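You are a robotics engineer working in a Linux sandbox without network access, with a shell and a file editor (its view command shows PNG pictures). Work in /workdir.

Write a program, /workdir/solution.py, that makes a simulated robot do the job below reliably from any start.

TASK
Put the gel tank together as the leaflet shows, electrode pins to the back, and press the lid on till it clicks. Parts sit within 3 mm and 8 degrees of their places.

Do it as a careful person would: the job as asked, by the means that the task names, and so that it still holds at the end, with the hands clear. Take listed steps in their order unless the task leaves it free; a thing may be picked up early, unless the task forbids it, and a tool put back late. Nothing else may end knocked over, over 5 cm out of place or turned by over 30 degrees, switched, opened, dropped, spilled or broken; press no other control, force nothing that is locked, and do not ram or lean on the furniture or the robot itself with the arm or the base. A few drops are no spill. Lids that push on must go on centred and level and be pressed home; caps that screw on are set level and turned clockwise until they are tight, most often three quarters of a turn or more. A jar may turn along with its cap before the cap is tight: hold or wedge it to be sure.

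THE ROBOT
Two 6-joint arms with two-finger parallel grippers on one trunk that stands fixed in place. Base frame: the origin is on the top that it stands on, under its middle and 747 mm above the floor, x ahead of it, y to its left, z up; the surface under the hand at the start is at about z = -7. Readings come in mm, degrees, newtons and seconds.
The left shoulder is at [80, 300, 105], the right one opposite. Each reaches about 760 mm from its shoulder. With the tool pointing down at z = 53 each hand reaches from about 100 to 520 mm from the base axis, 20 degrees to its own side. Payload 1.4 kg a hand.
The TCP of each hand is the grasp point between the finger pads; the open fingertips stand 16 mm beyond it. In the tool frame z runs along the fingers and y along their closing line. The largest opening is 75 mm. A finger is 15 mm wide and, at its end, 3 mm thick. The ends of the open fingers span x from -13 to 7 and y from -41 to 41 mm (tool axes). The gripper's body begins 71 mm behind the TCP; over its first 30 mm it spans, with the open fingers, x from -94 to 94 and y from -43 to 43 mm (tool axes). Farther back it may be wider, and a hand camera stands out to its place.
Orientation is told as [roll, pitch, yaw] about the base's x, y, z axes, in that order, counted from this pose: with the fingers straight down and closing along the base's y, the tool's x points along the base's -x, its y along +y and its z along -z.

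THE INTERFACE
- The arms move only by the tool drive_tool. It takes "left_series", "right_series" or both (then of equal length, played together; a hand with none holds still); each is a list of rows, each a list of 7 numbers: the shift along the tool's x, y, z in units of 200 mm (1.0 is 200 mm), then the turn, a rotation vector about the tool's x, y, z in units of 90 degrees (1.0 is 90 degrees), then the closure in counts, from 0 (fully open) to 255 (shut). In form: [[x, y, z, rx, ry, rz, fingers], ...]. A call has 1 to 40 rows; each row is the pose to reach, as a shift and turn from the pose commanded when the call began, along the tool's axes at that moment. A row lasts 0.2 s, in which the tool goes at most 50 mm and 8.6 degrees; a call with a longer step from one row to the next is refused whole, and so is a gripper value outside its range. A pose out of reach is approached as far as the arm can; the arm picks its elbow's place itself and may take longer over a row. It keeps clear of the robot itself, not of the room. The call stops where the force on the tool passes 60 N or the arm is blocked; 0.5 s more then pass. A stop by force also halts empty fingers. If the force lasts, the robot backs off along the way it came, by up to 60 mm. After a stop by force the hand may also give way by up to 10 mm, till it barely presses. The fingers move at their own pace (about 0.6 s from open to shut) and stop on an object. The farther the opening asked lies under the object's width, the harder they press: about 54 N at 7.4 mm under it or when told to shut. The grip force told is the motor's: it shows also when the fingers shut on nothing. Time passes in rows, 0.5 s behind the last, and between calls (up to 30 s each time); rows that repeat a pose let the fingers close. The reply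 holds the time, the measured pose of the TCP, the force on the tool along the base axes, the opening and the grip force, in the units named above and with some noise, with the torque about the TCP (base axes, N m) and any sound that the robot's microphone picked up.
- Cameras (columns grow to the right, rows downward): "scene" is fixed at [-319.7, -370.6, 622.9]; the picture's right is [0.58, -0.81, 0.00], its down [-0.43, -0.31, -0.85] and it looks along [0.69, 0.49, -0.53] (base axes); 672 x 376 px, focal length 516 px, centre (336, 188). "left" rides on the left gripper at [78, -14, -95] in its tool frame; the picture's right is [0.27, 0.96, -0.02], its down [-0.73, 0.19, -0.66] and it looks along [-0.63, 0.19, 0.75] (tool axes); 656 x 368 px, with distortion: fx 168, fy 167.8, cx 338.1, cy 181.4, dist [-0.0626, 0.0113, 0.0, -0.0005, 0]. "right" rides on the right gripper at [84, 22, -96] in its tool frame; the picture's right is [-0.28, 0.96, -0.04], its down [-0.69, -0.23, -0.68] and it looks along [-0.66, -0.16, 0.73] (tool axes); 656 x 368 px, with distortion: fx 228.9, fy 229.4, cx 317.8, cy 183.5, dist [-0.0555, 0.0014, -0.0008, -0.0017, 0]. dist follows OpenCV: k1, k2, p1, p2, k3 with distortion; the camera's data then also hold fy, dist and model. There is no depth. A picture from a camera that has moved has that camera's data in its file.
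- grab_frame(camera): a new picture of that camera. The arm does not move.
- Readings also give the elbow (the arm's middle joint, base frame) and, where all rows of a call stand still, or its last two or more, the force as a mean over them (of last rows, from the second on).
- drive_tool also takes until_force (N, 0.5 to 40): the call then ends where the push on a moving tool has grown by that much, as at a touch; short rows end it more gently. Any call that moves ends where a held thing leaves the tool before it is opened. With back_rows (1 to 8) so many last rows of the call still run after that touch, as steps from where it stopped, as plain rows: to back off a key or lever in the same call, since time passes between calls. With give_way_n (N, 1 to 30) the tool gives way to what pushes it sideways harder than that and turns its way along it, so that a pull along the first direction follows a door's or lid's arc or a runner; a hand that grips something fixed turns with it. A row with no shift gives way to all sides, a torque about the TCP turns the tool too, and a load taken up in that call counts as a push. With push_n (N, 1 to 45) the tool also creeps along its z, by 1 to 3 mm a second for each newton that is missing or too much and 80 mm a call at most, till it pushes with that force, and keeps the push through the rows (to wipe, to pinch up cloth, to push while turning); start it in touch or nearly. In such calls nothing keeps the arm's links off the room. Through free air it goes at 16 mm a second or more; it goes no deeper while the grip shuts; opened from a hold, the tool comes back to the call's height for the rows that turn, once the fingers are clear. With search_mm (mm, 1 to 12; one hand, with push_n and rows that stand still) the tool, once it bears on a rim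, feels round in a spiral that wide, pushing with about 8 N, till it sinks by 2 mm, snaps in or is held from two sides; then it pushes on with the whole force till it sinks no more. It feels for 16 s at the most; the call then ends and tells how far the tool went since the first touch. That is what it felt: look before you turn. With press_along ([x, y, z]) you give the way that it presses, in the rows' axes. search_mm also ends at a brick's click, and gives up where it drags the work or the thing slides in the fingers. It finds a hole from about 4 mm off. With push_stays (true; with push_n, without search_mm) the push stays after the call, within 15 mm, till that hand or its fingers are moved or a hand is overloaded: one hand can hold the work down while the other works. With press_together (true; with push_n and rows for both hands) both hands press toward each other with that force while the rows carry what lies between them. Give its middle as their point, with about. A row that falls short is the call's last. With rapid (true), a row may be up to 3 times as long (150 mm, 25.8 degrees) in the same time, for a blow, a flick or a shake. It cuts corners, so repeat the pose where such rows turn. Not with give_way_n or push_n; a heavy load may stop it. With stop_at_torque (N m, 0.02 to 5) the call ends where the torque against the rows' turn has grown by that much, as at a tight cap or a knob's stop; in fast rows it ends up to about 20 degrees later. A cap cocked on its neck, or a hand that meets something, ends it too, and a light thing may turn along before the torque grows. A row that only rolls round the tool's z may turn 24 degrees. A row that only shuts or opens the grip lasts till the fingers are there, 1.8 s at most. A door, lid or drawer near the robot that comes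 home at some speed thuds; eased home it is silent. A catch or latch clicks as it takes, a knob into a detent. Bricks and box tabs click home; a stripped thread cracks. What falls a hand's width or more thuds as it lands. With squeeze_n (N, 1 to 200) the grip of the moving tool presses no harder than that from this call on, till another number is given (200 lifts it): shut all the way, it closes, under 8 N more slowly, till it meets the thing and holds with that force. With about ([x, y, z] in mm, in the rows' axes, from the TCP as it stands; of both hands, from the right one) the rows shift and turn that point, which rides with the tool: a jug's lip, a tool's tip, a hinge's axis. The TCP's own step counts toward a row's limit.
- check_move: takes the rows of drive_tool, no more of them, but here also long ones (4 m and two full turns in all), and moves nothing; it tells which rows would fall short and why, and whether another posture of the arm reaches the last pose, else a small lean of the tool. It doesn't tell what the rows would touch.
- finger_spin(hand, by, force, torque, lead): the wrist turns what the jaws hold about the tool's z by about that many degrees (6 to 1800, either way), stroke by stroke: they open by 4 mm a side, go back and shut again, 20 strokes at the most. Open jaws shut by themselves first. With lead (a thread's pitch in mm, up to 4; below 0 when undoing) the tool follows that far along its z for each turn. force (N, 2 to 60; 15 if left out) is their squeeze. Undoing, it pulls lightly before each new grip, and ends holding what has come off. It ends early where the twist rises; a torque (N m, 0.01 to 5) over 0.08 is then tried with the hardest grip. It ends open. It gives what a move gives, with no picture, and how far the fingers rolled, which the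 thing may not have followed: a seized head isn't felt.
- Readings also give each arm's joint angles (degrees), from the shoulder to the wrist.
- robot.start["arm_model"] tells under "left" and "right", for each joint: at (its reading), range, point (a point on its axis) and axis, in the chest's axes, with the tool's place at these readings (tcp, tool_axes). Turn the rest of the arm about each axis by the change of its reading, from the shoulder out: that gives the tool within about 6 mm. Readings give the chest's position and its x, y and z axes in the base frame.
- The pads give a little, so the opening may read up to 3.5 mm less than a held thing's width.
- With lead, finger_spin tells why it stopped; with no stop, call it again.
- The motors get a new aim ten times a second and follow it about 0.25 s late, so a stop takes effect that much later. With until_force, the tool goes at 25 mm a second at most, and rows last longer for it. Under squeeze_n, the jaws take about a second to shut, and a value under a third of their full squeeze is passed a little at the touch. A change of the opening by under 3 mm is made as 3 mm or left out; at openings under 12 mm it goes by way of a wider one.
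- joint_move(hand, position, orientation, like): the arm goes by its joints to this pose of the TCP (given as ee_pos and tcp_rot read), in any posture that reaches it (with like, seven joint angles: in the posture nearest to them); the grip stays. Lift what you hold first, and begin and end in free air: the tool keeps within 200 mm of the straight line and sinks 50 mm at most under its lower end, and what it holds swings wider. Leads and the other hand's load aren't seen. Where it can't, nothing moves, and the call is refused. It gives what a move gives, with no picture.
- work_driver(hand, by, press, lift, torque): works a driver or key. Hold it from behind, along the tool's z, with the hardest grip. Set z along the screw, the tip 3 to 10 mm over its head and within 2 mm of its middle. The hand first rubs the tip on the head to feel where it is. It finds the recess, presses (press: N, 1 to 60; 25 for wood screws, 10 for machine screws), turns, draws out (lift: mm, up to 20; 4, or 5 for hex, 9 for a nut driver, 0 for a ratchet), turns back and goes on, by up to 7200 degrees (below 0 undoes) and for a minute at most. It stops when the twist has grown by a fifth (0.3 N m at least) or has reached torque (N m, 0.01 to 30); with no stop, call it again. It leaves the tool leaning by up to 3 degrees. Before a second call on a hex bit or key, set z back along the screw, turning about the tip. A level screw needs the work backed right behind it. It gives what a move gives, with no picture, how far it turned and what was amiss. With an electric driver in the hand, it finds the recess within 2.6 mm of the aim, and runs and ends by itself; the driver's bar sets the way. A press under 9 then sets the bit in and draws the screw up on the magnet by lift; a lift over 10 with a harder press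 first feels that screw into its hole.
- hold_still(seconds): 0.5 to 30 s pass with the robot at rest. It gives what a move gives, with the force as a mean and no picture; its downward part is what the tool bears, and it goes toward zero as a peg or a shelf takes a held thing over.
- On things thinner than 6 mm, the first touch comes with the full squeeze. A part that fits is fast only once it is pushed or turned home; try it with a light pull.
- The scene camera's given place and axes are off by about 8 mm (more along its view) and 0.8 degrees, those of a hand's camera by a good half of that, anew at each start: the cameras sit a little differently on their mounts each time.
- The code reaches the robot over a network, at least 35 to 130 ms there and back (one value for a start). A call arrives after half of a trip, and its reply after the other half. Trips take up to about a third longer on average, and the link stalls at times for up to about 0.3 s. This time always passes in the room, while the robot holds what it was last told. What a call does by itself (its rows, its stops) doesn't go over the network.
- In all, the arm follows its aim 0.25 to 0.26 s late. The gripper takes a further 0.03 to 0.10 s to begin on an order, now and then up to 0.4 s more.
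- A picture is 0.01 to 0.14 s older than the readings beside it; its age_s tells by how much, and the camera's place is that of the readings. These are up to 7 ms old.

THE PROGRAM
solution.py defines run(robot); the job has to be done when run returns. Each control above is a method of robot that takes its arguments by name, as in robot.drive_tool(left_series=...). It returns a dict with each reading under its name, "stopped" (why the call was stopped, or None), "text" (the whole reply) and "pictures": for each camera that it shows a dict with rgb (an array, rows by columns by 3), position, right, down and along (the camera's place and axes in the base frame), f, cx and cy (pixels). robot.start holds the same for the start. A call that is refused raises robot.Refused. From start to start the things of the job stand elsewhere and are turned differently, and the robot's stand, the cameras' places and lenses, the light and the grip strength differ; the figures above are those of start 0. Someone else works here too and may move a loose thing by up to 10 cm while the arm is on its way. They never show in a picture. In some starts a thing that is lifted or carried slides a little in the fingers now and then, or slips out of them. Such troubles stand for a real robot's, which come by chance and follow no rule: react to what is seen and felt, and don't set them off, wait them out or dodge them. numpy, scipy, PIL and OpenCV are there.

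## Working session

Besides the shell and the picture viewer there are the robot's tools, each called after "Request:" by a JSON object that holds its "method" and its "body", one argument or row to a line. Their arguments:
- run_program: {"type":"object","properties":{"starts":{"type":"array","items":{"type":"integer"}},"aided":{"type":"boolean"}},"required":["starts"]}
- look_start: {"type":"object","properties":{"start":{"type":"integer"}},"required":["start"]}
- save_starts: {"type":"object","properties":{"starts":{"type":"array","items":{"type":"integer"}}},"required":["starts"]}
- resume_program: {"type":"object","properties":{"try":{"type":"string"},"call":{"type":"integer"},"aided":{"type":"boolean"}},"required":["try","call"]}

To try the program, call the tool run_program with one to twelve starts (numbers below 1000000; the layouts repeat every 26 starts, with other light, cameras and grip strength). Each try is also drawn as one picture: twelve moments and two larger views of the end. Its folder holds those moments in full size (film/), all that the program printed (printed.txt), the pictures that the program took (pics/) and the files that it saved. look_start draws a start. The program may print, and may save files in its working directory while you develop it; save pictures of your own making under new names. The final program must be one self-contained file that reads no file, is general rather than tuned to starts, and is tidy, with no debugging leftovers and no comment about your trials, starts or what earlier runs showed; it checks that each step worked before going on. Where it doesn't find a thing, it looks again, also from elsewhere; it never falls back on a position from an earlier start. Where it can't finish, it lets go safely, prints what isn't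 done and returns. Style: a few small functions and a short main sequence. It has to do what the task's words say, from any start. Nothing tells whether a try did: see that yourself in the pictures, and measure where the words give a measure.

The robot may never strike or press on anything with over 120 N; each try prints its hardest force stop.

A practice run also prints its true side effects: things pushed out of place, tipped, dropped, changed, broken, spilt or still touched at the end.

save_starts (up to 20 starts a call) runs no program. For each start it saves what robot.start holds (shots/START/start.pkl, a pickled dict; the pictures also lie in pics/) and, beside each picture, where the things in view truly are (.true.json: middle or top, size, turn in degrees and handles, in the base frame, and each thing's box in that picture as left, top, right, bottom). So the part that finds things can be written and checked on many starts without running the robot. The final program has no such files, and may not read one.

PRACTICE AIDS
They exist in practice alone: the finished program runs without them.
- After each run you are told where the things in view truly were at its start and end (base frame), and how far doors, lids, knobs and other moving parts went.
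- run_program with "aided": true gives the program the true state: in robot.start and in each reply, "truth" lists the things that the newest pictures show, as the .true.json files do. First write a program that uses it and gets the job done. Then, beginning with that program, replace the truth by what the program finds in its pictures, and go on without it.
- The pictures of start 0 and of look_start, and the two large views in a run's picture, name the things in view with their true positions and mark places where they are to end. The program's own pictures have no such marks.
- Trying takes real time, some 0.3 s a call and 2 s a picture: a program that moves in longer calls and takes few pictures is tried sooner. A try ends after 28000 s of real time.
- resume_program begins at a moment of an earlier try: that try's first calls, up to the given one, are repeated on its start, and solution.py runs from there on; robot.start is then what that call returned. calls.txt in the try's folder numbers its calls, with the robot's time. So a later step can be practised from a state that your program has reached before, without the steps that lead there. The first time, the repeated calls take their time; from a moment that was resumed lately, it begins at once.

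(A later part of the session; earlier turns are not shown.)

```bash
cd /workdir && wc -l src/*.py && cat build.sh && cat src/1_geometry.py src/3_arm.py
```

```text
  251 src/1_geometry.py
  234 src/2_vision.py
  201 src/3_arm.py
  147 src/4_bench.py
  239 src/5_find.py
   76 src/6_plan.py
  220 src/7_act.py
 1368 total
#!/bin/bash
cd /workdir
cat src/*.py > core.py
if [ "$1" = dev ]; then shift; cat core.py "$@" dev.py > solution.py; else cp core.py solution.py; fi
python3 -c "import solution; solution.run" && wc -l solution.py
"""Put the gel tank together: electrodes, tray, gates, combs, lid.

Every picture of a hand camera is matched, edge by edge, against models of the kit. A Kalman
filter turns the matches into the places of the parts and the errors of both arms. All poses are
in the kit's frame and at its nominal size: origin on the board under the tank's middle, x to
the right, y to the back, z up; lengths in mm, angles in degrees.
"""
import contextlib
import copy
import functools
import itertools
from collections import namedtuple

import cv2
import numpy as np
from numpy.linalg import inv, norm
from scipy.linalg import block_diag
from scipy.spatial.transform import Rotation

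RANDOM = np.random.default_rng(0)
BOTH = (-1, 1)


class Trouble(Exception):
    """A step did not work out."""


# ---------------------------------------------------------------- poses

def twist(vector):
    """Poses from shifts and rotation vectors, six numbers each."""
    vector = np.asarray(vector, float)
    poses = np.tile(np.eye(4), vector.shape[:-1] + (1, 1))
    turns = Rotation.from_rotvec(np.radians(vector[..., 3:]).reshape(-1, 3)).as_matrix()
    poses[..., :3, :3] = turns.reshape(vector.shape[:-1] + (3, 3))
    poses[..., :3, 3] = vector[..., :3]
    return poses


def untwist(poses):
    turns = Rotation.from_matrix(poses[..., :3, :3].reshape(-1, 3, 3)).as_rotvec(degrees=True)
    return np.concatenate([poses[..., :3, 3], turns.reshape(poses.shape[:-2] + (3,))], -1)


def pose(x=0, y=0, z=0, rx=0, ry=0, rz=0):
    return twist(np.stack(np.broadcast_arrays(x, y, z, rx, ry, rz), -1))


def pointing(x, y, z, heading, lean):
    """A tool that points down and leans toward its heading, with its camera behind."""
    return pose(x, y, z, rz=heading) @ pose(ry=180 - np.asarray(lean))


def turned(poses, vectors):
    return vectors @ np.swapaxes(poses[..., :3, :3], -1, -2)


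def moved(poses, points):
    return turned(poses, points) + poses[..., None, :3, 3]


def tilt(poses):
    """The angle between a pose's z axis and the vertical."""
    return np.degrees(np.arccos(np.minimum(abs(poses[..., 2, 2]), 1)))


def levelled(where):
    """The pose with its steepest axis stood upright."""
    axis = where[:3, abs(where[2, :3]).argmax()]
    about = pose(*where[:3, 3])
    return about @ pose(0, 0, 0, *np.degrees(np.cross(axis * np.sign(axis[2]), [0, 0, 1]))) @ inv(about) @ where


def unit(vectors):
    return vectors / (norm(vectors, axis=-1, keepdims=True) + 1e-9)


def ramp(value, zero, one):
    return np.clip((value - zero) / (one - zero), 0, 1)


def grid(*axes):
    return [mesh.ravel() for mesh in np.meshgrid(*axes, indexing="ij")]


# ---------------------------------------------------------------- shapes

def rectangle(x0, x1, y0, y1, z):
    return [(x0, y0, z), (x1, y0, z), (x1, y1, z), (x0, y1, z)]


def box(half_x, half_y, bottom, top, x=0, y=0):
    """A list of one solid. A solid is convex and given by its two level faces."""
    return [[rectangle(x - half_x, x + half_x, y - half_y, y + half_y, z) for z in (bottom, top)]]


def post(radius, bottom, top, x, y):
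    turns = np.radians(np.arange(0, 360, 30))
    return [[[(x + radius * np.cos(a), y + radius * np.sin(a), z) for a in turns]
             for z in (bottom, top)]]


def fence(half_x, half_y, wall, bottom, top, x=0, y=0):
    """Four walls round an opening of the given size."""
    return [solid for side in BOTH for solid in
            box(wall / 2, half_y + wall, bottom, top, x + side * (half_x + wall / 2), y)
            + box(half_x, wall / 2, bottom, top, x, y + side * (half_y + wall / 2))]


def notched_walls(half_x, notches, x=0, y=0):
    """The two walls of the tray or of a rack."""
    ends = [-half_x] + [notch + side * 3.6 for notch in notches for side in BOTH] + [half_x]
    teeth = [solid for side in BOTH for a, b in zip(ends[::2], ends[1::2])
             for solid in box((b - a) / 2, 1.9, 18, 26, x + (a + b) / 2, y + side * 26)]
    return teeth + box(half_x, 1.9, 0, 18, x, y - 26) + box(half_x, 1.9, 0, 18, x, y + 26)


def faces(solid):
    """The outward planes of a solid: its sides, then its two level faces."""
    first, second = np.array(solid, float)
    sides = unit(np.cross(np.roll(first, -1, 0) - first, second - first))
    normals = np.vstack([sides, [[0, 0, 1]] * 2])
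    anchors = np.vstack([first, first[0], second[0]])
    normals *= np.sign((normals * (anchors - np.mean(solid, (0, 1)))).sum(1))[:, None]
    return np.c_[normals, -(normals * anchors).sum(1)]


def edge_points(solid):
    """Points along a solid's edges, each with the edge's direction and its two faces' normals."""
    first, second = np.array(solid, float)
    normals, count = faces(solid)[:, :3], len(first)
    for i, j in zip(range(count), np.roll(range(count), -1)):
        for a, b, k in (first[i], first[j], -2), (second[i], second[j], -1), (first[j], second[j], j):
            steps = int(np.clip(norm(b - a) / 2.2, 1, 120))
            for share in (np.arange(steps) + 0.501) / steps:
                yield a + share * (b - a), unit(b - a), normals[i], normals[k]


class Shape:
    """A rigid thing of convex solids: opaque ones, and unseen ones that only take up room.
    Paint lists points that show a known colour; rounded edges appear inset by the bevel."""

    def __init__(self, opaque, unseen=(), paint=(), bevel=0.25):
        solids = [*opaque, *unseen]
        planes = [faces(solid) for solid in solids]
        self.planes = np.array([np.resize(p, (max(map(len, planes)), 4)) for p in planes])
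        self.opaque, self.bevel = self.planes[:len(opaque)], bevel
        self.paint = [(colour, np.array(points, float)) for colour, points in paint]
        rows = [np.array(list(edge_points(solid))) for solid in solids]
        self.skin, self.corners = np.concatenate(rows)[:, 0], [np.vstack(solid) for solid in solids]
        points, along, one, other = np.concatenate(rows[:len(opaque)]).transpose(1, 0, 2)
        keep = 1 == sum(self.distance(points + 0.05 * (a * one + b * other), self.opaque) < 0
                        for a in BOTH for b in BOTH)
        self.along, self.normals = along[keep], np.stack([one[keep], other[keep]])
        self.sharp = (one * other).sum(1)[keep] < 0.7
        self.points = points[keep] - bevel * self.sharp[:, None] * self.normals.sum(0)

    def distance(self, points, planes=None):
        """About how far each point lies outside the solids; negative inside."""
        planes = self.planes if planes is None else planes
        return (np.inner(points, planes[..., :3]) + planes[..., 3]).max(-1).min(-1)

    def hides(self, points, eye, margin):
        """Which lines of sight pass through the opaque solids, grown by the margin."""
        near, far = (np.inner(p, self.opaque[..., :3]) + self.opaque[..., 3] - margin
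                     for p in (points, eye))
        cut = near / (near - far + 1e-12)
        enter = np.where(near > 0, np.where(far > 0, 2, cut), 0).max(-1)
        leave = np.where((far > 0) & (near <= 0), cut, 1).min(-1)
        return (enter < leave).any(-1)

    def facing(self, eye, index=slice(None)):
        """For each edge point, how many of its two faces look toward the eye."""
        normals = self.normals[:, index]
        return (np.inner(eye, normals) > (normals * self.points[index]).sum(-1)).sum(-2)

    def shows(self, eye, index=slice(None)):
        facing = self.facing(eye, index)
        return (facing == 1) | ((facing == 2) & self.sharp[index])


def gap(one, one_pose, other, other_pose):
    """The least distance between two shapes."""
    between = inv(one_pose) @ other_pose
    return min(one.distance(moved(between, other.skin)).min(),
               other.distance(moved(inv(between), one.skin)).min())


@functools.lru_cache(None)
def hand_shape(opening):
    """The gripper in its tool frame: wedge-shaped fingers, body, wrist and camera."""
    sections = [(-7.6, 8.4, 1.8, 11.4), (-27, 10, 5.9, -16.8), (-55, 11.4, 21.6, -58),
                (-60, 11.4, 21.6, -66)]
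    fingers, tips = [], []
    for side in BOTH:
        levels = [rectangle(far, near, side * opening / 2, side * (opening / 2 + thick), z)
                  for far, near, thick, z in sections]
        fingers += zip(levels, levels[1:])
        tips += box(7, 1.5, 4, 16, 0, side * (opening / 2 + 1.5))
    body = box(46, max(50, opening / 2 + 23), -110, -66, -34)
    wrist, camera = box(75, 70, -270, -110, -44), box(27, 45, -135, -78, 88)
    return Shape(fingers + body, unseen=tips + wrist + camera, bevel=0)


# ---------------------------------------------------------------- the kit

TABLE, FLOOR, PLATFORM, RIM, TANK_TOP, PIN_TOP = -8, 8.3, 26, 30, 68, 85
SLOT_X, GATE_NOTCHES, COMB_NOTCHES = 92, (-52, 52), (-26, 0, 26)
GATE_RACK, COMB_RACK = (34, (-18, 18), 175, -60), (48.5, (-33, 0, 33), -270, -30)
HOLDERS = [(175, 85), (-175, -85)]
RACK_NOTCHES = [(x + notch, y) for _, row, x, y in (GATE_RACK, COMB_RACK) for notch in row]
GATE_HANGS, COMB_HANGS = 4.5, 5.5
LEAFLET = pose(y=172, z=TABLE, rx=62)


def kit_shape():
    """The board with its racks and the tank; the table and the leaflet's room are kept clear."""
    solids = box(340, 155, TABLE, 0) + notched_walls(*GATE_RACK) + notched_walls(*COMB_RACK)
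    solids += box(68, 47.5, FLOOR, PLATFORM) + fence(61.2, 29.2, 3, PLATFORM, RIM)
    for side, holder in zip(BOTH, HOLDERS):
        solids += fence(6.1, 28.6, 3.8, 0, 11.8, *holder)
        solids += fence(6.1, 28.6, 3.8, FLOOR, RIM, side * SLOT_X)
        for end in BOTH:
            solids += box(3.2, 13.2, 0, 7, side * 123.7, end * 46.3)
            solids += box(13.2, 3.2, 0, 7, side * 113.7, end * 56.3)
    leaflet = [rectangle(-240, 300, 170, 400, TABLE), rectangle(-240, 300, 323, 400, 280)]
    tank = box(120, 52.5, 0, FLOOR) + fence(115, 47.5, 5, 0, TANK_TOP)
    return Shape(solids, unseen=tank + box(900, 500, -60, TABLE) + [leaflet], bevel=0)


def electrode_shape(colour):
    return Shape(box(5.5, 28, 0, 56) + post(1.9, 56, 76, 0, 18),
                 paint=[(colour, [(0, y, z) for y in (-20, 0, 20) for z in (20, 35, 50)]),
                        ("warm", [(0, 18, z) for z in (63, 66, 69, 72)])])


KIT = kit_shape()
TRAY = Shape(box(60, 27.9, 0, 4.5) + notched_walls(60, sorted(GATE_NOTCHES + COMB_NOTCHES)),
             paint=[("white", [(x, y, z) for x in (-52, -20, 20, 52)
                               for y, z in ((-26, 14), (0, 4), (26, 14))])], bevel=0)
GATE = Shape(box(3, 32, 13.7, 33.7) + box(3, 22.7, 0, 13.7), bevel=0.18)
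COMB = Shape(box(3, 32, 12.5, 32.5), unseen=box(1, 21, 0, 12.5),
             paint=[("warm", [(0, y, z) for y in (-27, -10, 10, 27) for z in (24, 31)])], bevel=0.05)
LID = Shape(box(27.5, 7.3, 12.7, 32.8) + post(9.1, 12.7, 27, -SLOT_X, 18)
            + post(9.1, 12.7, 27, SLOT_X, 18),
            unseen=box(120, 52.5, 7.7, 12.7) + fence(111, 44, 3, 0, 7.7),
            paint=[("blue", [(x, 0, z) for x in (-20, 0, 20) for z in (17, 27)]),
                   ("red", [(SLOT_X + x, 18 + y, 20) for x in (-4, 4) for y in (-4, 4)]),
                   ("black", [(x - SLOT_X, 18 + y, 20) for x in (-4, 4) for y in (-4, 4)])])


# ---------------------------------------------------------------- arms

SHOULDER, UPPER_ARM, FOREARM, WRIST, TCP = (20, 0, 105), 264, 252.2, 74, (44, 0, 166)
JOINT_LOW, JOINT_HIGH = np.array([[-110, -40, 22, -70, -80, -114], [110, 110, 150, 99.5, 80, 114]])
JOINT_USUAL = np.array([0, 25, 65, 90, 0, 0])
PLAY = np.array([0.8, 0.8, 0.6, 0.15, 0.15, 0.15])
FRICTION = np.array([0.18, 0.3, 0.3, 0.25, 0.25, 0.25])
SAFE_HEIGHT = PIN_TOP + 14
WIDEST = 75


def forward(joints):
    """The tool's pose over the arm's foot."""
    swing, shoulder, elbow, pitch, side, roll = np.moveaxis(joints, -1, 0)
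    return (pose(rz=swing) @ pose(*SHOULDER, ry=shoulder) @ pose(z=UPPER_ARM, ry=elbow)
            @ pose(z=FOREARM, ry=pitch) @ pose(z=WRIST, rx=side) @ pose(rz=roll) @ pose(*TCP))


def backward(tools):
    """The joints for tool poses over the arm's foot; the elbow is straight where out of reach."""
    x, y, z = np.moveaxis(tools[..., :3, 3] - tools[..., :3, :3] @ TCP, -1, 0)
    swing = np.arctan2(y, x)
    turn = pose(rz=-np.degrees(swing)) @ tools
    down = np.arctan2(turn[..., 0, 2], turn[..., 2, 2]) % (2 * np.pi)
    out = np.hypot(x, y) - SHOULDER[0] - WRIST * np.sin(down)
    up = z - SHOULDER[2] - WRIST * np.cos(down)
    stretch = (out ** 2 + up ** 2 - UPPER_ARM ** 2 - FOREARM ** 2) / (2 * UPPER_ARM * FOREARM)
    elbow = np.arccos(np.clip(stretch, -1, 1))
    shoulder = np.arctan2(out, up) - np.arctan2(FOREARM * np.sin(elbow),
                                                UPPER_ARM + FOREARM * np.cos(elbow))
    side = -np.arcsin(np.clip(turn[..., 1, 2], -1, 1))
    roll = np.arctan2(turn[..., 1, 0], turn[..., 1, 1])
    return np.degrees(np.stack([swing, shoulder, elbow, down - shoulder - elbow, side, roll], -1))


def between(start, end, step):
    """Poses from start to end that are at most a step, or 8 degrees, apart."""
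    change = untwist(inv(start) @ end)
    count = int(max(norm(change[:3]) / step, norm(change[3:]) / 8)) + 1
    return list(start @ twist(np.outer(np.arange(1, count + 1) / count, change)))


class Arm:
    """One arm with its camera. Its readings are corrected by the errors learnt from pictures."""

    def __init__(self, bench, name, side):
        self.bench, self.robot, self.belief = bench, bench.robot, bench.belief
        self.name, self.side, self.held, self.sag = name, side, None, 0
        self.foot = pose(*self.robot.start["arm_model"][name]["point"][0][:2])
        self.stand = self.belief.add([3, 3, 3, 0.8, 0.8, 0.1])
        self.offsets = self.belief.add([1.5, 2, 2, 2.5, 2, 2.5])
        self.gains = self.belief.add([0.003, 0.01, 0.01, 0.01, 0.01, 0.003])
        self.bracket = self.belief.add([3, 3, 5, 0.3, 0.3, 0.4])
        self.play = self.belief.add(PLAY)
        self.read(self.robot.start)
        self.command, self.closure = self.foot @ forward(self.joints), 0
        picture = self.robot.start["pictures"][name]
        axes = np.array([picture[axis] for axis in ("right", "down", "along")]).T
        camera = pose(*picture["position"], *Rotation.from_matrix(axes).as_rotvec(degrees=True))
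        self.mount = inv(self.command) @ camera

    def read(self, reply):
        roll, pitch, yaw = reply[self.name + "_tcp_rot"]
        tool = pose(*reply[self.name + "_ee_pos"], rz=yaw) @ pose(ry=pitch) @ pose(rx=roll)
        self.joints = backward(inv(self.foot) @ tool @ pose(ry=180))
        self.opening = reply[self.name + "_opening"]

    def tool(self, state=None, joints=None, then=np.eye(4)):
        """Where the tool, or a frame that rides on it, truly is."""
        state = self.belief.mean if state is None else state
        joints = self.joints if joints is None else joints
        joints = joints + state[..., self.offsets] + state[..., self.gains] * (joints - JOINT_USUAL)
        tool = (inv(self.bench.kit_pose(state)) @ self.foot @ twist(state[..., self.stand])
                @ forward(joints) @ twist(state[..., self.play]) @ then)
        tool[..., :3, 3] /= self.bench.size(state)[..., None]
        return tool

    def base(self):
        return (inv(self.bench.kit_pose(self.belief.mean)) @ self.foot)[:2, 3] / self.bench.size()

    def lens(self, state):
        return self.mount @ twist(state[..., self.bracket])

    def camera(self, state):
        return self.tool(state, then=self.lens(state))

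    def aim(self):
        """Where the last command should have brought the tool."""
        return self.tool(joints=backward(inv(self.foot) @ self.command) - self.sag)

    def solve(self, tools):
        """The joint readings that put the tool at these poses."""
        state, tools = self.belief.mean, np.array(tools)
        tools[..., :3, 3] *= self.bench.size()
        joints = backward(inv(self.foot @ twist(state[self.stand])) @ self.bench.kit_pose(state)
                          @ tools @ inv(twist(state[self.play])))
        return JOINT_USUAL + (joints - state[self.offsets] - JOINT_USUAL) / (1 + state[self.gains])

    def slack(self, tools):
        """How many degrees the tightest joint has left at these poses."""
        joints = self.solve(tools)
        return np.minimum(joints - JOINT_LOW, JOINT_HIGH - joints).min(-1)

    def send(self, commands, step=45, **options):
        """Drive through poses given as the robot reads them; stop where the robot stops."""
        rows = [row for ends in zip([self.command, *commands], commands) for row in between(*ends, step)]
        for first in range(0, len(rows), 40):
            chunk = np.array(rows[first:first + 40])
            series = untwist(inv(self.command) @ chunk) / [200, 200, 200, 90, 90, 90]
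            options[self.name + "_series"] = [row + [self.closure] for row in series.tolist()]
            before = forward(self.joints)
            reply = self.robot.drive_tool(**options)
            for arm in self.bench.arms:
                arm.read(reply)
            self.bench.clicked |= any(sound in str(reply.get("heard")) for sound in ("snap", "click"))
            keep = np.exp(-(norm(untwist(inv(before) @ forward(self.joints))) + 8) / 80)
            self.belief.loosen(self.play, PLAY * np.sqrt(1 - keep ** 2), keep)
            self.command = chunk[-1]
            if reply["stopped"]:
                self.command = self.foot @ forward(self.joints)
                break
        return reply

    def drive(self, tools, step=45, **options):
        return self.send(self.foot @ forward(self.solve(tools) + self.sag), step, **options)

    def move(self, tools, step=45):
        """Drive through free air."""
        stopped = self.drive(tools, step)["stopped"]
        if stopped:
            raise Trouble(f"the {self.name} arm was stopped: {stopped}")

    def set_jaws(self, opening):
        self.closure = float(np.clip(255 * (1 - opening / WIDEST), 0, 255))
        self.send([self.command] * 4)

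    def grips(self, width):
        return abs(self.opening + 1 - width * self.bench.size()) < 2.5

    def eased(self, tool):
        """The pose, leaning away from the arm's foot as little as brings it within reach."""
        swing = self.solve(tool)[0] - untwist(self.bench.kit_pose(self.belief.mean))[5]
        hinge = pose(*tool[:3, 3], rz=swing)
        leaning = hinge @ pose(ry=-np.arange(50)) @ inv(hinge) @ tool
        return leaning[np.argmax(np.minimum(self.slack(leaning), 0))]

    def rise(self, tool):
        """The way from a pose straight up till hand and load are clear of everything."""
        skin = hand_shape(WIDEST).skin
        if self.held:
            skin = np.vstack([skin, moved(self.held.in_hand(), self.held.shape.skin)])
        path = [self.eased(tool)]
        while len(path) < 20:
            lacking = SAFE_HEIGHT - moved(path[-1], skin)[:, 2].min()
            if lacking < 1:
                break
            tool = pose(z=min(lacking, 20)) @ tool
            path.append(self.eased(tool))
        return path

    def travel(self, goal):
        """Go up, across and down to a pose."""
        up, down = self.rise(self.aim()), self.rise(goal)[::-1]
        first, last = self.solve([up[-1], down[0]])
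        count = int(norm((last - first) * [1.6, 1, 1, 0.5, 1, 1]) / 7) + 2
        across = [self.rise(self.tool(joints=joints))[-1] for joints in np.linspace(first, last, count)]
        self.move(up[1:] + across[1:-1] + down + down[-1:])

    def lower(self, goal, step=20):
        """Go down to a pose from above it."""
        path = [tool for tool in self.rise(goal)[:0:-1] if tool[2, 3] < self.aim()[2, 3]]
        self.move(path + [self.eased(goal)] * 2, step)

    def creep(self, goal, step=3):
        """Go slowly to a pose nearby, each joint led by as much as its friction holds it back."""
        first, last = self.solve([self.aim(), goal])
        lead = FRICTION * np.clip((last - first) / 0.6, -1, 1)
        self.move(self.tool(joints=np.array([first + lead, last + lead, last + lead, last])), step)

    def steady(self, goal):
        """Ease to a pose nearby with a fading tremble, which frees the joints of their friction."""
        joints = np.linspace(self.solve(self.aim()), self.solve(goal), 6)[np.minimum(range(1, 14), 5)]
        tremble = np.outer(np.linspace(1, 0, 13) * np.resize(BOTH, 13), FRICTION * [4, 4, -4, 4, 4, 4])
        self.move(self.tool(joints=joints + tremble))

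    def hover(self, goal):
        """Come to rest at a pose in free air, and learn how far the joints sag there."""
        self.steady(goal)
        self.sag += 0.75 * (self.solve(goal) - self.joints)

    def park(self):
        home = self.tool(joints=np.array([self.side * 30, -28, 98, 94, 0, 0]))
        if norm(untwist(inv(self.tool()) @ home)) > 20:
            self.travel(home)

    def take_over(self):
        for arm in self.bench.arms:
            if arm is not self:
                arm.park()
```

```bash
cd /workdir && cat src/4_bench.py src/5_find.py
```

```text
# ---------------------------------------------------------------- parts

Grasp = namedtuple("Grasp", "pose width cost")
FITS = 0.33
LYING = np.array([1.2, 1.2, 0.5, 0.7, 0.7, 1.5])
GRIPPED = np.array([0.8, 0.5, 0.8, 0.6, 1.5, 0.6])
SLIDING = np.array([0.6, 0.1, 1.5, 0.1, 1.2, 0.1])
KNOCKED = np.array([3, 3, 3, 5, 5, 5])
BOARD = np.array([1, 1, 0, 0, 0, 0.3])


def grasps(height, turn, width, cost, shifts=(0,), sides=(0,)):
    """Grips from above that close along the part's y axis, turned by the given angle."""
    return [Grasp(pose(rz=turn + flip) @ pointing(shift, side, height, 0, lean), width,
                  cost + abs(shift) / 15)
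            for flip in (0, 180) for shift in shifts for side in sides for lean in range(-20, 46, 5)]


class Part:
    """A loose part: its model, the ways to grip it, and where it lies or how it is held."""

    def __init__(self, bench, name, shape, grips, depth, homes=(), keyed=False):
        self.belief, self.name, self.shape, self.grasps = bench.belief, name, shape, grips
        self.depth, self.turns = depth, (0,) if keyed else (0, 180)
        self.homes = list(homes)
        self.span = self.belief.add(LYING)
        self.anchor = self.arm = self.width = None
        self.score = 0

    def lay(self, where, spread=LYING):
        if self.arm:
            self.arm.held, self.arm.sag = None, 0
        self.anchor, self.arm = where, None
        self.belief.loosen(self.span, spread, keep=0)

    def hold(self, arm, grasp):
        """The pads square the part to themselves and centre it."""
        held = inv(arm.tool()) @ self.pose()
        axis = held[:3, abs(held[1, :3]).argmax()]
        held = pose(0, 0, 0, *np.degrees(np.cross(axis * np.sign(axis[1]), [0, 1, 0]))) @ held
        held[1, 3] -= (held @ grasp.pose)[1, 3]
        self.anchor, self.arm, self.width, arm.held = held, arm, grasp.width, self
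        self.belief.loosen(self.span, GRIPPED, keep=0)

    def in_hand(self):
        return twist(self.belief.mean[self.span]) @ self.anchor

    def pose(self, state=None):
        state = self.belief.mean if state is None else state
        change = twist(state[..., self.span])
        if self.arm:
            return self.arm.tool(state) @ change @ self.anchor
        about = pose(*self.anchor[:3, 3])
        return about @ change @ inv(about) @ self.anchor


class Bench:
    """The robot, the kit and its parts, as far as they are known."""

    def __init__(self, robot):
        self.robot, self.belief = robot, Belief()
        self.kit = self.belief.add([40, 120, 7, 0.01, 0.01, 7])
        self.scale = self.belief.add([0.03])
        self.arms = [Arm(self, "left", 1), Arm(self, "right", -1)]
        self.electrodes = [
            Part(self, colour + " electrode", electrode_shape(colour),
                 grasps(46, 0, 56, 0.5) + grasps(46, 90, 11, 0, (0, -14)), 22,
                 [pose(*spot, rz=turn) for spot in HOLDERS for turn in (0, 180)], keyed=True)
            for colour in ("black", "red")]
        self.tray = Part(self, "tray", TRAY, grasps(26, 0, 56, 0, (-39, -13, 0, 13, 39))
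                         + grasps(26, 0, 4, 3, (-13, 13), (-26, 26)), 4)
        self.gates = [
            Part(self, "gate", GATE, grasps(27, 0, 64, 1.5) + grasps(27, 90, 6, 0, range(-20, 21, 10)),
                 22, [pose(*notch, GATE_HANGS) for notch in RACK_NOTCHES]) for _ in GATE_NOTCHES]
        self.combs = [
            Part(self, "comb", COMB, grasps(26, 0, 64, 1.5) + grasps(26, 90, 6, 0, (0, -10)),
                 21, [pose(*notch, COMB_HANGS) for notch in RACK_NOTCHES]) for _ in COMB_NOTCHES]
        self.lid = Part(self, "lid", LID, grasps(33, 0, 14.5, 0.5) + grasps(33, 90, 55, 0), 22, keyed=True)
        self.clicked = False
        self.parts = [*self.electrodes, self.tray, *self.combs, self.lid, *self.gates]

    def kit_pose(self, state):
        """The kit's frame in the robot's: somewhere in front of it, and facing it."""
        return pose(x=350, z=3) @ twist(state[..., self.kit]) @ pose(rz=-90)

    def size(self, state=None):
        return 0.97 + (self.belief.mean if state is None else state)[..., self.scale.start]

    def hand(self, tool):
        """The pose that brings a hand shape, which is in true millimetres, into the kit's frame."""
        return tool @ np.diag([1 / self.size()] * 3 + [1])

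    def things(self, but=None):
        """Shape and pose of the kit and of each part that has been found."""
        return [(KIT, np.eye(4))] + [(part.shape, part.pose()) for part in self.parts
                                     if part is not but and part.anchor is not None]

    def room(self, shape, where, but=None):
        """The least distance from a shape to anything on the bench."""
        return min(gap(*thing, shape, where) for thing in self.things(but))

    def blockers(self, camera, but):
        """What may hide a part, or the kit, from a camera: shape, pose in its frame and margin."""
        things = [(shape, where, -0.5) for shape, where in self.things(but) if shape is not but]
        hands = [(hand_shape(round(arm.opening)), self.hand(arm.tool()), 1.2) for arm in self.arms]
        return [(shape, inv(camera) @ where, margin) for shape, where, margin in hands + things]

    def track(self, view, arm, part=None):
        """Match a part, or the kit, in a picture and learn from it. Tell how well it fits."""
        shape, span, drift = KIT, self.kit, BOARD
        if part:
            shape, span, drift = part.shape, part.span, SLIDING if part.arm else LYING

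        def predict(state):
            return inv(arm.camera(state)) @ (part.pose(state) if part else np.eye(4))

        self.belief.loosen(span, 0.1 * drift)
        index = visible(view, shape, predict(self.belief.mean),
                        self.blockers(arm.camera(self.belief.mean), part or KIT))
        if len(index) < 15:
            return None
        found = match(view, shape, index, *self.belief.expect(predict))
        for spread in [4 * drift, KNOCKED] if part else [4 * drift]:
            doubt = copy.deepcopy(self.belief)
            doubt.loosen(span, spread)
            shifted = match(view, shape, index, *doubt.expect(predict))
            if shifted.score > max(1.4 * found.score, 0.5):
                note(f'shifted {spread[-1]} {found.score:.2f} {shifted.score:.2f}', part)
                self.belief.cov, found = doubt.cov, shifted
        if found.score > FITS:
            self.belief.fuse(predict, found)
        return found.score

    def snap(self, arm):
        return View(self.robot.grab_frame(camera=arm.name)["pictures"][arm.name])

    def look(self, arm, *parts):
        """Take a picture; locate the camera on the kit, then the given parts."""
        view = self.snap(arm)
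        view.score = self.track(view, arm)
        for part in parts:
            part.score = self.track(view, arm, part)
        view.pose = arm.camera(self.belief.mean)
        view.cover(hand_shape(round(arm.opening)), inv(arm.lens(self.belief.mean)))
        return view


# ---------------------------------------------------------------- finding things

OVERVIEWS = [(270, 150, 30), (290, 130, 60), (270, 210, 5), (250, 60, 20), (240, 110, 0)]
SEARCH_REACH = 115
UPRIGHT = [pose()]
FALLEN = [*pose(ry=range(-90, 91, 15)), *pose(rx=(-90, -40, -20, 20, 40, 90))]


def calibrate_bracket(bench, arm, views):
    """Learn how the camera sits from the outline of the open fingers, which all views share."""
    view = View(dict(views[0].picture, rgb=np.mean([each.rgb for each in views], 0)))
    hand, eye = hand_shape(WIDEST), arm.mount[:3, 3]
    index = visible(view, hand, inv(arm.mount))
    index = index[(hand.facing(eye, index) == 1) & (hand.points[index, 2] > -56)]
    outward = unit(np.cross(hand.along[index], hand.points[index] - eye))
    outward *= np.sign((outward * hand.normals[:, index].sum(0)).sum(1))[:, None]
    tries = inv(arm.mount @ pose(*grid(range(-10, 11), range(-10, 11), range(-16, 17, 2))))
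    light = np.log(view.rgb.mean(2) + 15)
    inner, outer = (light[view.cells(moved(tries, hand.points[index] + side * outward))[:2]]
                    for side in BOTH)
    best = tries[np.tanh(3 * (outer - inner)).mean(1).argmax()]
    found = match(view, hand, index, best, np.diag([1, 1, 1, 0.1, 0.1, 0.1]))
    bench.belief.fuse(lambda state: inv(arm.lens(state)), found)
    return found.score


def find_kit(bench, arm, view):
    """Search a picture for the kit, trying each red patch as the tank's red slot."""
    belief, best = bench.belief, None
    view.cover(hand_shape(WIDEST), inv(arm.lens(belief.mean)))
    cameras = arm.camera(RANDOM.multivariate_normal(belief.mean, belief.cov, 2500, method="eigh"))
    rays = np.stack(grid(*[np.arange(-2, 2, 0.01)] * 2, 1), 1)
    slot = pose(SLOT_X, 0, RIM - 7)

    def score(slots):
        total, count = edge_score(view, KIT, slots @ inv(slot), 400)
        return total / (count + 60)

    for patch in blobs(vivid_colours(view.rgb)["red"] * view.free > 0.5, 4):
        ray = rays[norm(view.project(rays) - patch.mean(0), axis=1).argmin()]
        sight, guesses = cameras[:, :3, :3] @ ray, cameras.copy()
        guesses[:, :3, 3] = slot[:3, 3] + sight * ((cameras[:, 2, 3] - slot[2, 3]) / sight[:, 2])[:, None]
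        slots = inv(guesses) @ slot
        for placed in climb(slots[np.argsort(-score(slots))[:16]], score, [3, 3, 4, 2, 2, 2], 8)[:3]:
            placed = placed @ inv(slot)
            index = visible(view, KIT, placed)
            if len(index) > 250:
                found = match(view, KIT, index, placed, np.diag([4, 4, 9, 1, 1, 1]))
                best = found if best is None or found.score > best.score else best
    if best is None or best.score < 0.42:
        return False
    belief.fuse(lambda state: inv(arm.camera(state)), best)
    return True


def get_bearings(bench, arm):
    """Look down from high up, before anything is known, to calibrate the camera and find the kit."""
    def overview(x, y, heading):
        arm.send([pointing(x, arm.side * y, 185, -arm.side * heading, 15)] * 2)
        return bench.snap(arm)

    calibrate_bracket(bench, arm, [overview(*place) for place in OVERVIEWS[2::-1]])
    if not any(find_kit(bench, arm, overview(*place)) for place in OVERVIEWS):
        raise Trouble("the tank was not found")
    arm.park()


def viewpoint(bench, arm, target, turn):
    """A free pose that looks at a spot on the bench, turned about so far from the arm's line."""
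    x, y = target - arm.base()
    heading, lean, back = grid(range(-90, 91, 10), range(0, 61, 5), range(110, 400, 20))
    tools = pointing(*target, 10, np.degrees(np.arctan2(y, x)) + heading, lean) @ pose(z=-back)
    hand, cost = hand_shape(WIDEST), abs(heading - turn) + abs(lean - 15) + back / 2
    usable = (arm.slack(tools) > 2) & (moved(tools, hand.skin[::9])[..., 2].min(1) > SAFE_HEIGHT + 5)
    return next((tool for tool in tools[usable][np.argsort(cost[usable])]
                 if bench.room(hand, bench.hand(tool)) > 10), None)


def photograph(bench, target, turns):
    """Views of a spot from several sides, by the nearer arm."""
    arm, views = min(bench.arms, key=lambda arm: norm(target - arm.base())), []
    arm.take_over()
    for turn in turns:
        tool = viewpoint(bench, arm, target, turn)
        if tool is not None:
            arm.travel(tool)
            views.append(bench.look(arm))
            discount(bench, views[-1])
    return views


def discount(bench, view):
    """Mark the edges in a view that the leaflet and the things already found explain."""
    points = [moved(LEAFLET, np.stack(grid(range(-240, 300, 3), range(-15, 300, 3), 0), 1))]
    points += [moved(where, shape.points[visible(view, shape, inv(view.pose) @ where)])
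               for shape, where in bench.things()]
    view.known[view.cells(moved(inv(view.pose), np.vstack(points)))[:2]] = 1


def likeness(views, shape, poses, count):
    """A quick measure of how well a shape fits the views at each pose."""
    total, seen = np.sum([edge_score(view, shape, inv(view.pose) @ poses, count) for view in views], 0)
    paints = paint_scores(views, shape, poses)
    return total / (seen + 0.5 * count) + (0.5 * np.mean(paints, 0) if paints else 0)


def confirm(bench, part, views, where, spread):
    """Fit a part in one view after the other. Return its pose and how well it fits them all."""
    cov, total, count = np.diag(np.square(spread)), 0, 20
    for view in sorted(views, key=lambda view: norm(view.pose[:3, 3] - where[:3, 3])):
        expected = inv(view.pose) @ where
        index = visible(view, part.shape, expected, bench.blockers(view.pose, part)[2:])
        if len(index) >= 15:
            found = match(view, part.shape, index, expected, cov)
            where, cov = view.pose @ found.pose, inv(inv(cov) + found.weight) + 0.05 * np.eye(6)
            total, count = total + found.score * len(index), count + len(index)
    return where, total / count


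def distinct(poses, scores, count):
    """The best poses, leaving out those close to a better one."""
    poses, chosen = poses[np.argsort(-scores)[:3000]], []
    while len(poses) and len(chosen) < count:
        chosen.append(poses[0])
        poses = poses[norm((poses - poses[0])[:, :3] * [25, 25, 25, 1], axis=(1, 2)) > 8]
    return np.array(chosen)


def relief(bench, but, corner):
    """A map of the height of everything on the bench, from a corner on and a millimetre a pixel."""
    heights = np.zeros((600, 600), np.float32)
    solids = [moved(where, solid) for shape, where in bench.things(but) for solid in shape.corners]
    for solid in sorted(solids, key=lambda solid: solid[:, 2].max()):
        cv2.fillConvexPoly(heights, cv2.convexHull(np.int32(solid[:, :2] - corner)), solid[:, 2].max())
    return heights


def sweep(bench, part, views, stances, middle):
    """The likeliest poses of a part that lies round a spot, on the board or on other things."""
    shape, heights = part.shape, relief(bench, part, middle - 300)
    steps = np.arange(-SEARCH_REACH, SEARCH_REACH, 3.5)
    poses, scores = [], []
    for stance, turn in itertools.product(stances, range(0, 360 // len(part.turns), 6)):
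        lying = pose(*RANDOM.uniform(-2, 2, 2), rz=turn) @ stance @ pose(*-shape.points.mean(0))
        x, y = grid(steps, steps)
        skin = moved(lying, shape.skin[::1 + len(shape.skin) // 200])
        under = heights[np.int32(300 + y[:, None] + skin[:, 1]), np.int32(300 + x[:, None] + skin[:, 0])]
        low, high = -skin[:, 2].min(), (under - skin[:, 2]).max(1)
        tries = pose(*middle) @ np.vstack([pose(x, y, low), pose(x, y, high)[abs(high - low) > 3]]) @ lying
        if shape.paint:
            tries = tries[np.argsort(-sum(paint_scores(views, shape, tries)))[:600]]
        fit = likeness(views, shape, tries, 48)
        best = np.argsort(-fit)[:100]
        poses.append(tries[best])
        scores.append(fit[best])
    return distinct(np.concatenate(poses), np.concatenate(scores), 20 + 4 * len(stances))


def search(bench, part, views, stances, middle):
    """Look for a part round a spot, in any of the stances and at any turn; None if not there."""
    shape, centre = part.shape, part.shape.points.mean(0)

    def is_vacant(where):
        return all(other.distance(moved(inv(placed) @ where, centre[None])) > 1
                   for other, placed in bench.things(part))

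    rocking = 3 if stances is FALLEN or np.ptp(shape.skin[:, 0]) > 100 else 0.7
    spread = [2, 2, rocking, rocking, rocking, 2.5]
    poses = climb(sweep(bench, part, views, stances, middle),
                  lambda tries: likeness(views, shape, tries, 150), spread)
    poses = [where for where in distinct(poses, -np.arange(len(poses)), 100) if is_vacant(where)]
    homes = [home for home in part.homes if norm(home[:2, 3] - middle) < SEARCH_REACH]
    sightings = []
    for where in homes + poses[:3 + len(stances)]:
        where, fit = confirm(bench, part, views, where, spread)
        paints = paint_scores(views, shape, where) or [1]
        if fit > 0.45 and min(paints) > 0.4 and is_vacant(where):
            sightings.append((fit + 2 * likeness(views, shape, where[None], 150)[0], where))
    return max(sightings, key=lambda sighting: sighting[0], default=(0, None))[1]


def locate(bench, parts, spots, stances=UPRIGHT):
    """Find the parts, first at the given spots, then all over the bench. Return the last views."""
    others = sorted(itertools.product((-330, -150, 0, 150, 330), (-90, 90)),
                    key=lambda other: norm(np.subtract(other, spots[0])))
    for spot in np.array([*spots, *others]):
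        views = photograph(bench, spot, (-60, 0, 60))
        for part in parts:
            if part.anchor is None and views:
                part.lay(search(bench, part, views, stances, spot))
        if all(part.anchor is not None for part in parts):
            return views
    raise Trouble(f"the {parts[0].name} was not found")


def hue_of(rgb):
    return (cv2.cvtColor(np.float32(rgb), cv2.COLOR_RGB2HSV)[..., 0] + 30) % 360 - 30


def comb_hue(comb, views):
    points = moved(comb.pose(), COMB.paint[0][1])
    cells = [view.cells(moved(inv(view.pose), points)) for view in views]
    colours = np.vstack([view.rgb[row[seen], column[seen]] for view, (row, column, seen) in zip(views, cells)])
    return np.median(hue_of(colours[None]))


def read_comb_order(bench):
    """The combs' colours from left to right on the leaflet: 0 is orange, 1 yellow, 2 green."""
    up, x = np.mgrid[30:115, -260:20]
    sheet = moved(LEAFLET, np.stack([x, up, 0 * x], -1))
    for spot, turn in itertools.product(((-130, 200), (-170, 230), (-90, 170)), (60, 0, -60)):
        for view in photograph(bench, np.array(spot), [turn]):
            row, column, seen = view.cells(moved(inv(view.pose), sheet))
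            rgb = np.float32(200 * view.rgb[row, column] / np.percentile(view.rgb[row, column], 75, (0, 1)))
            vivid, hue = seen & (vivid_colours(rgb)["warm"] > 0.9), hue_of(rgb)
            patches = [patch for low, high in ((10, 36), (40, 68), (90, 160))
                       for patch in blobs(vivid & (low < hue) & (hue < high), 1) if len(patch) > 90]
            if len(patches) == 3:
                middles = np.array([patch.mean(0) for patch in patches])
                if (np.ptp(middles, axis=0) < (55, 20)).all():
                    return np.argsort(middles[:, 0])
    raise Trouble("the leaflet could not be read")


def survey(bench):
    """Find the kit and all its parts, and sort the combs as the leaflet shows them."""
    for arm in bench.arms:
        arm.send([pose(z=45) @ arm.command @ pose(ry=-8)])
    for arm in bench.arms:
        get_bearings(bench, arm)
    locate(bench, [bench.lid], [(320, 20)])
    locate(bench, bench.electrodes, HOLDERS)
    locate(bench, [bench.tray], [(-300, 110)])
    views = locate(bench, bench.combs, [COMB_RACK[2:]])
    by_hue = sorted(bench.combs, key=lambda comb: comb_hue(comb, views))
    bench.combs = [by_hue[colour] for colour in read_comb_order(bench)]
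    locate(bench, bench.gates, [GATE_RACK[2:]])
```

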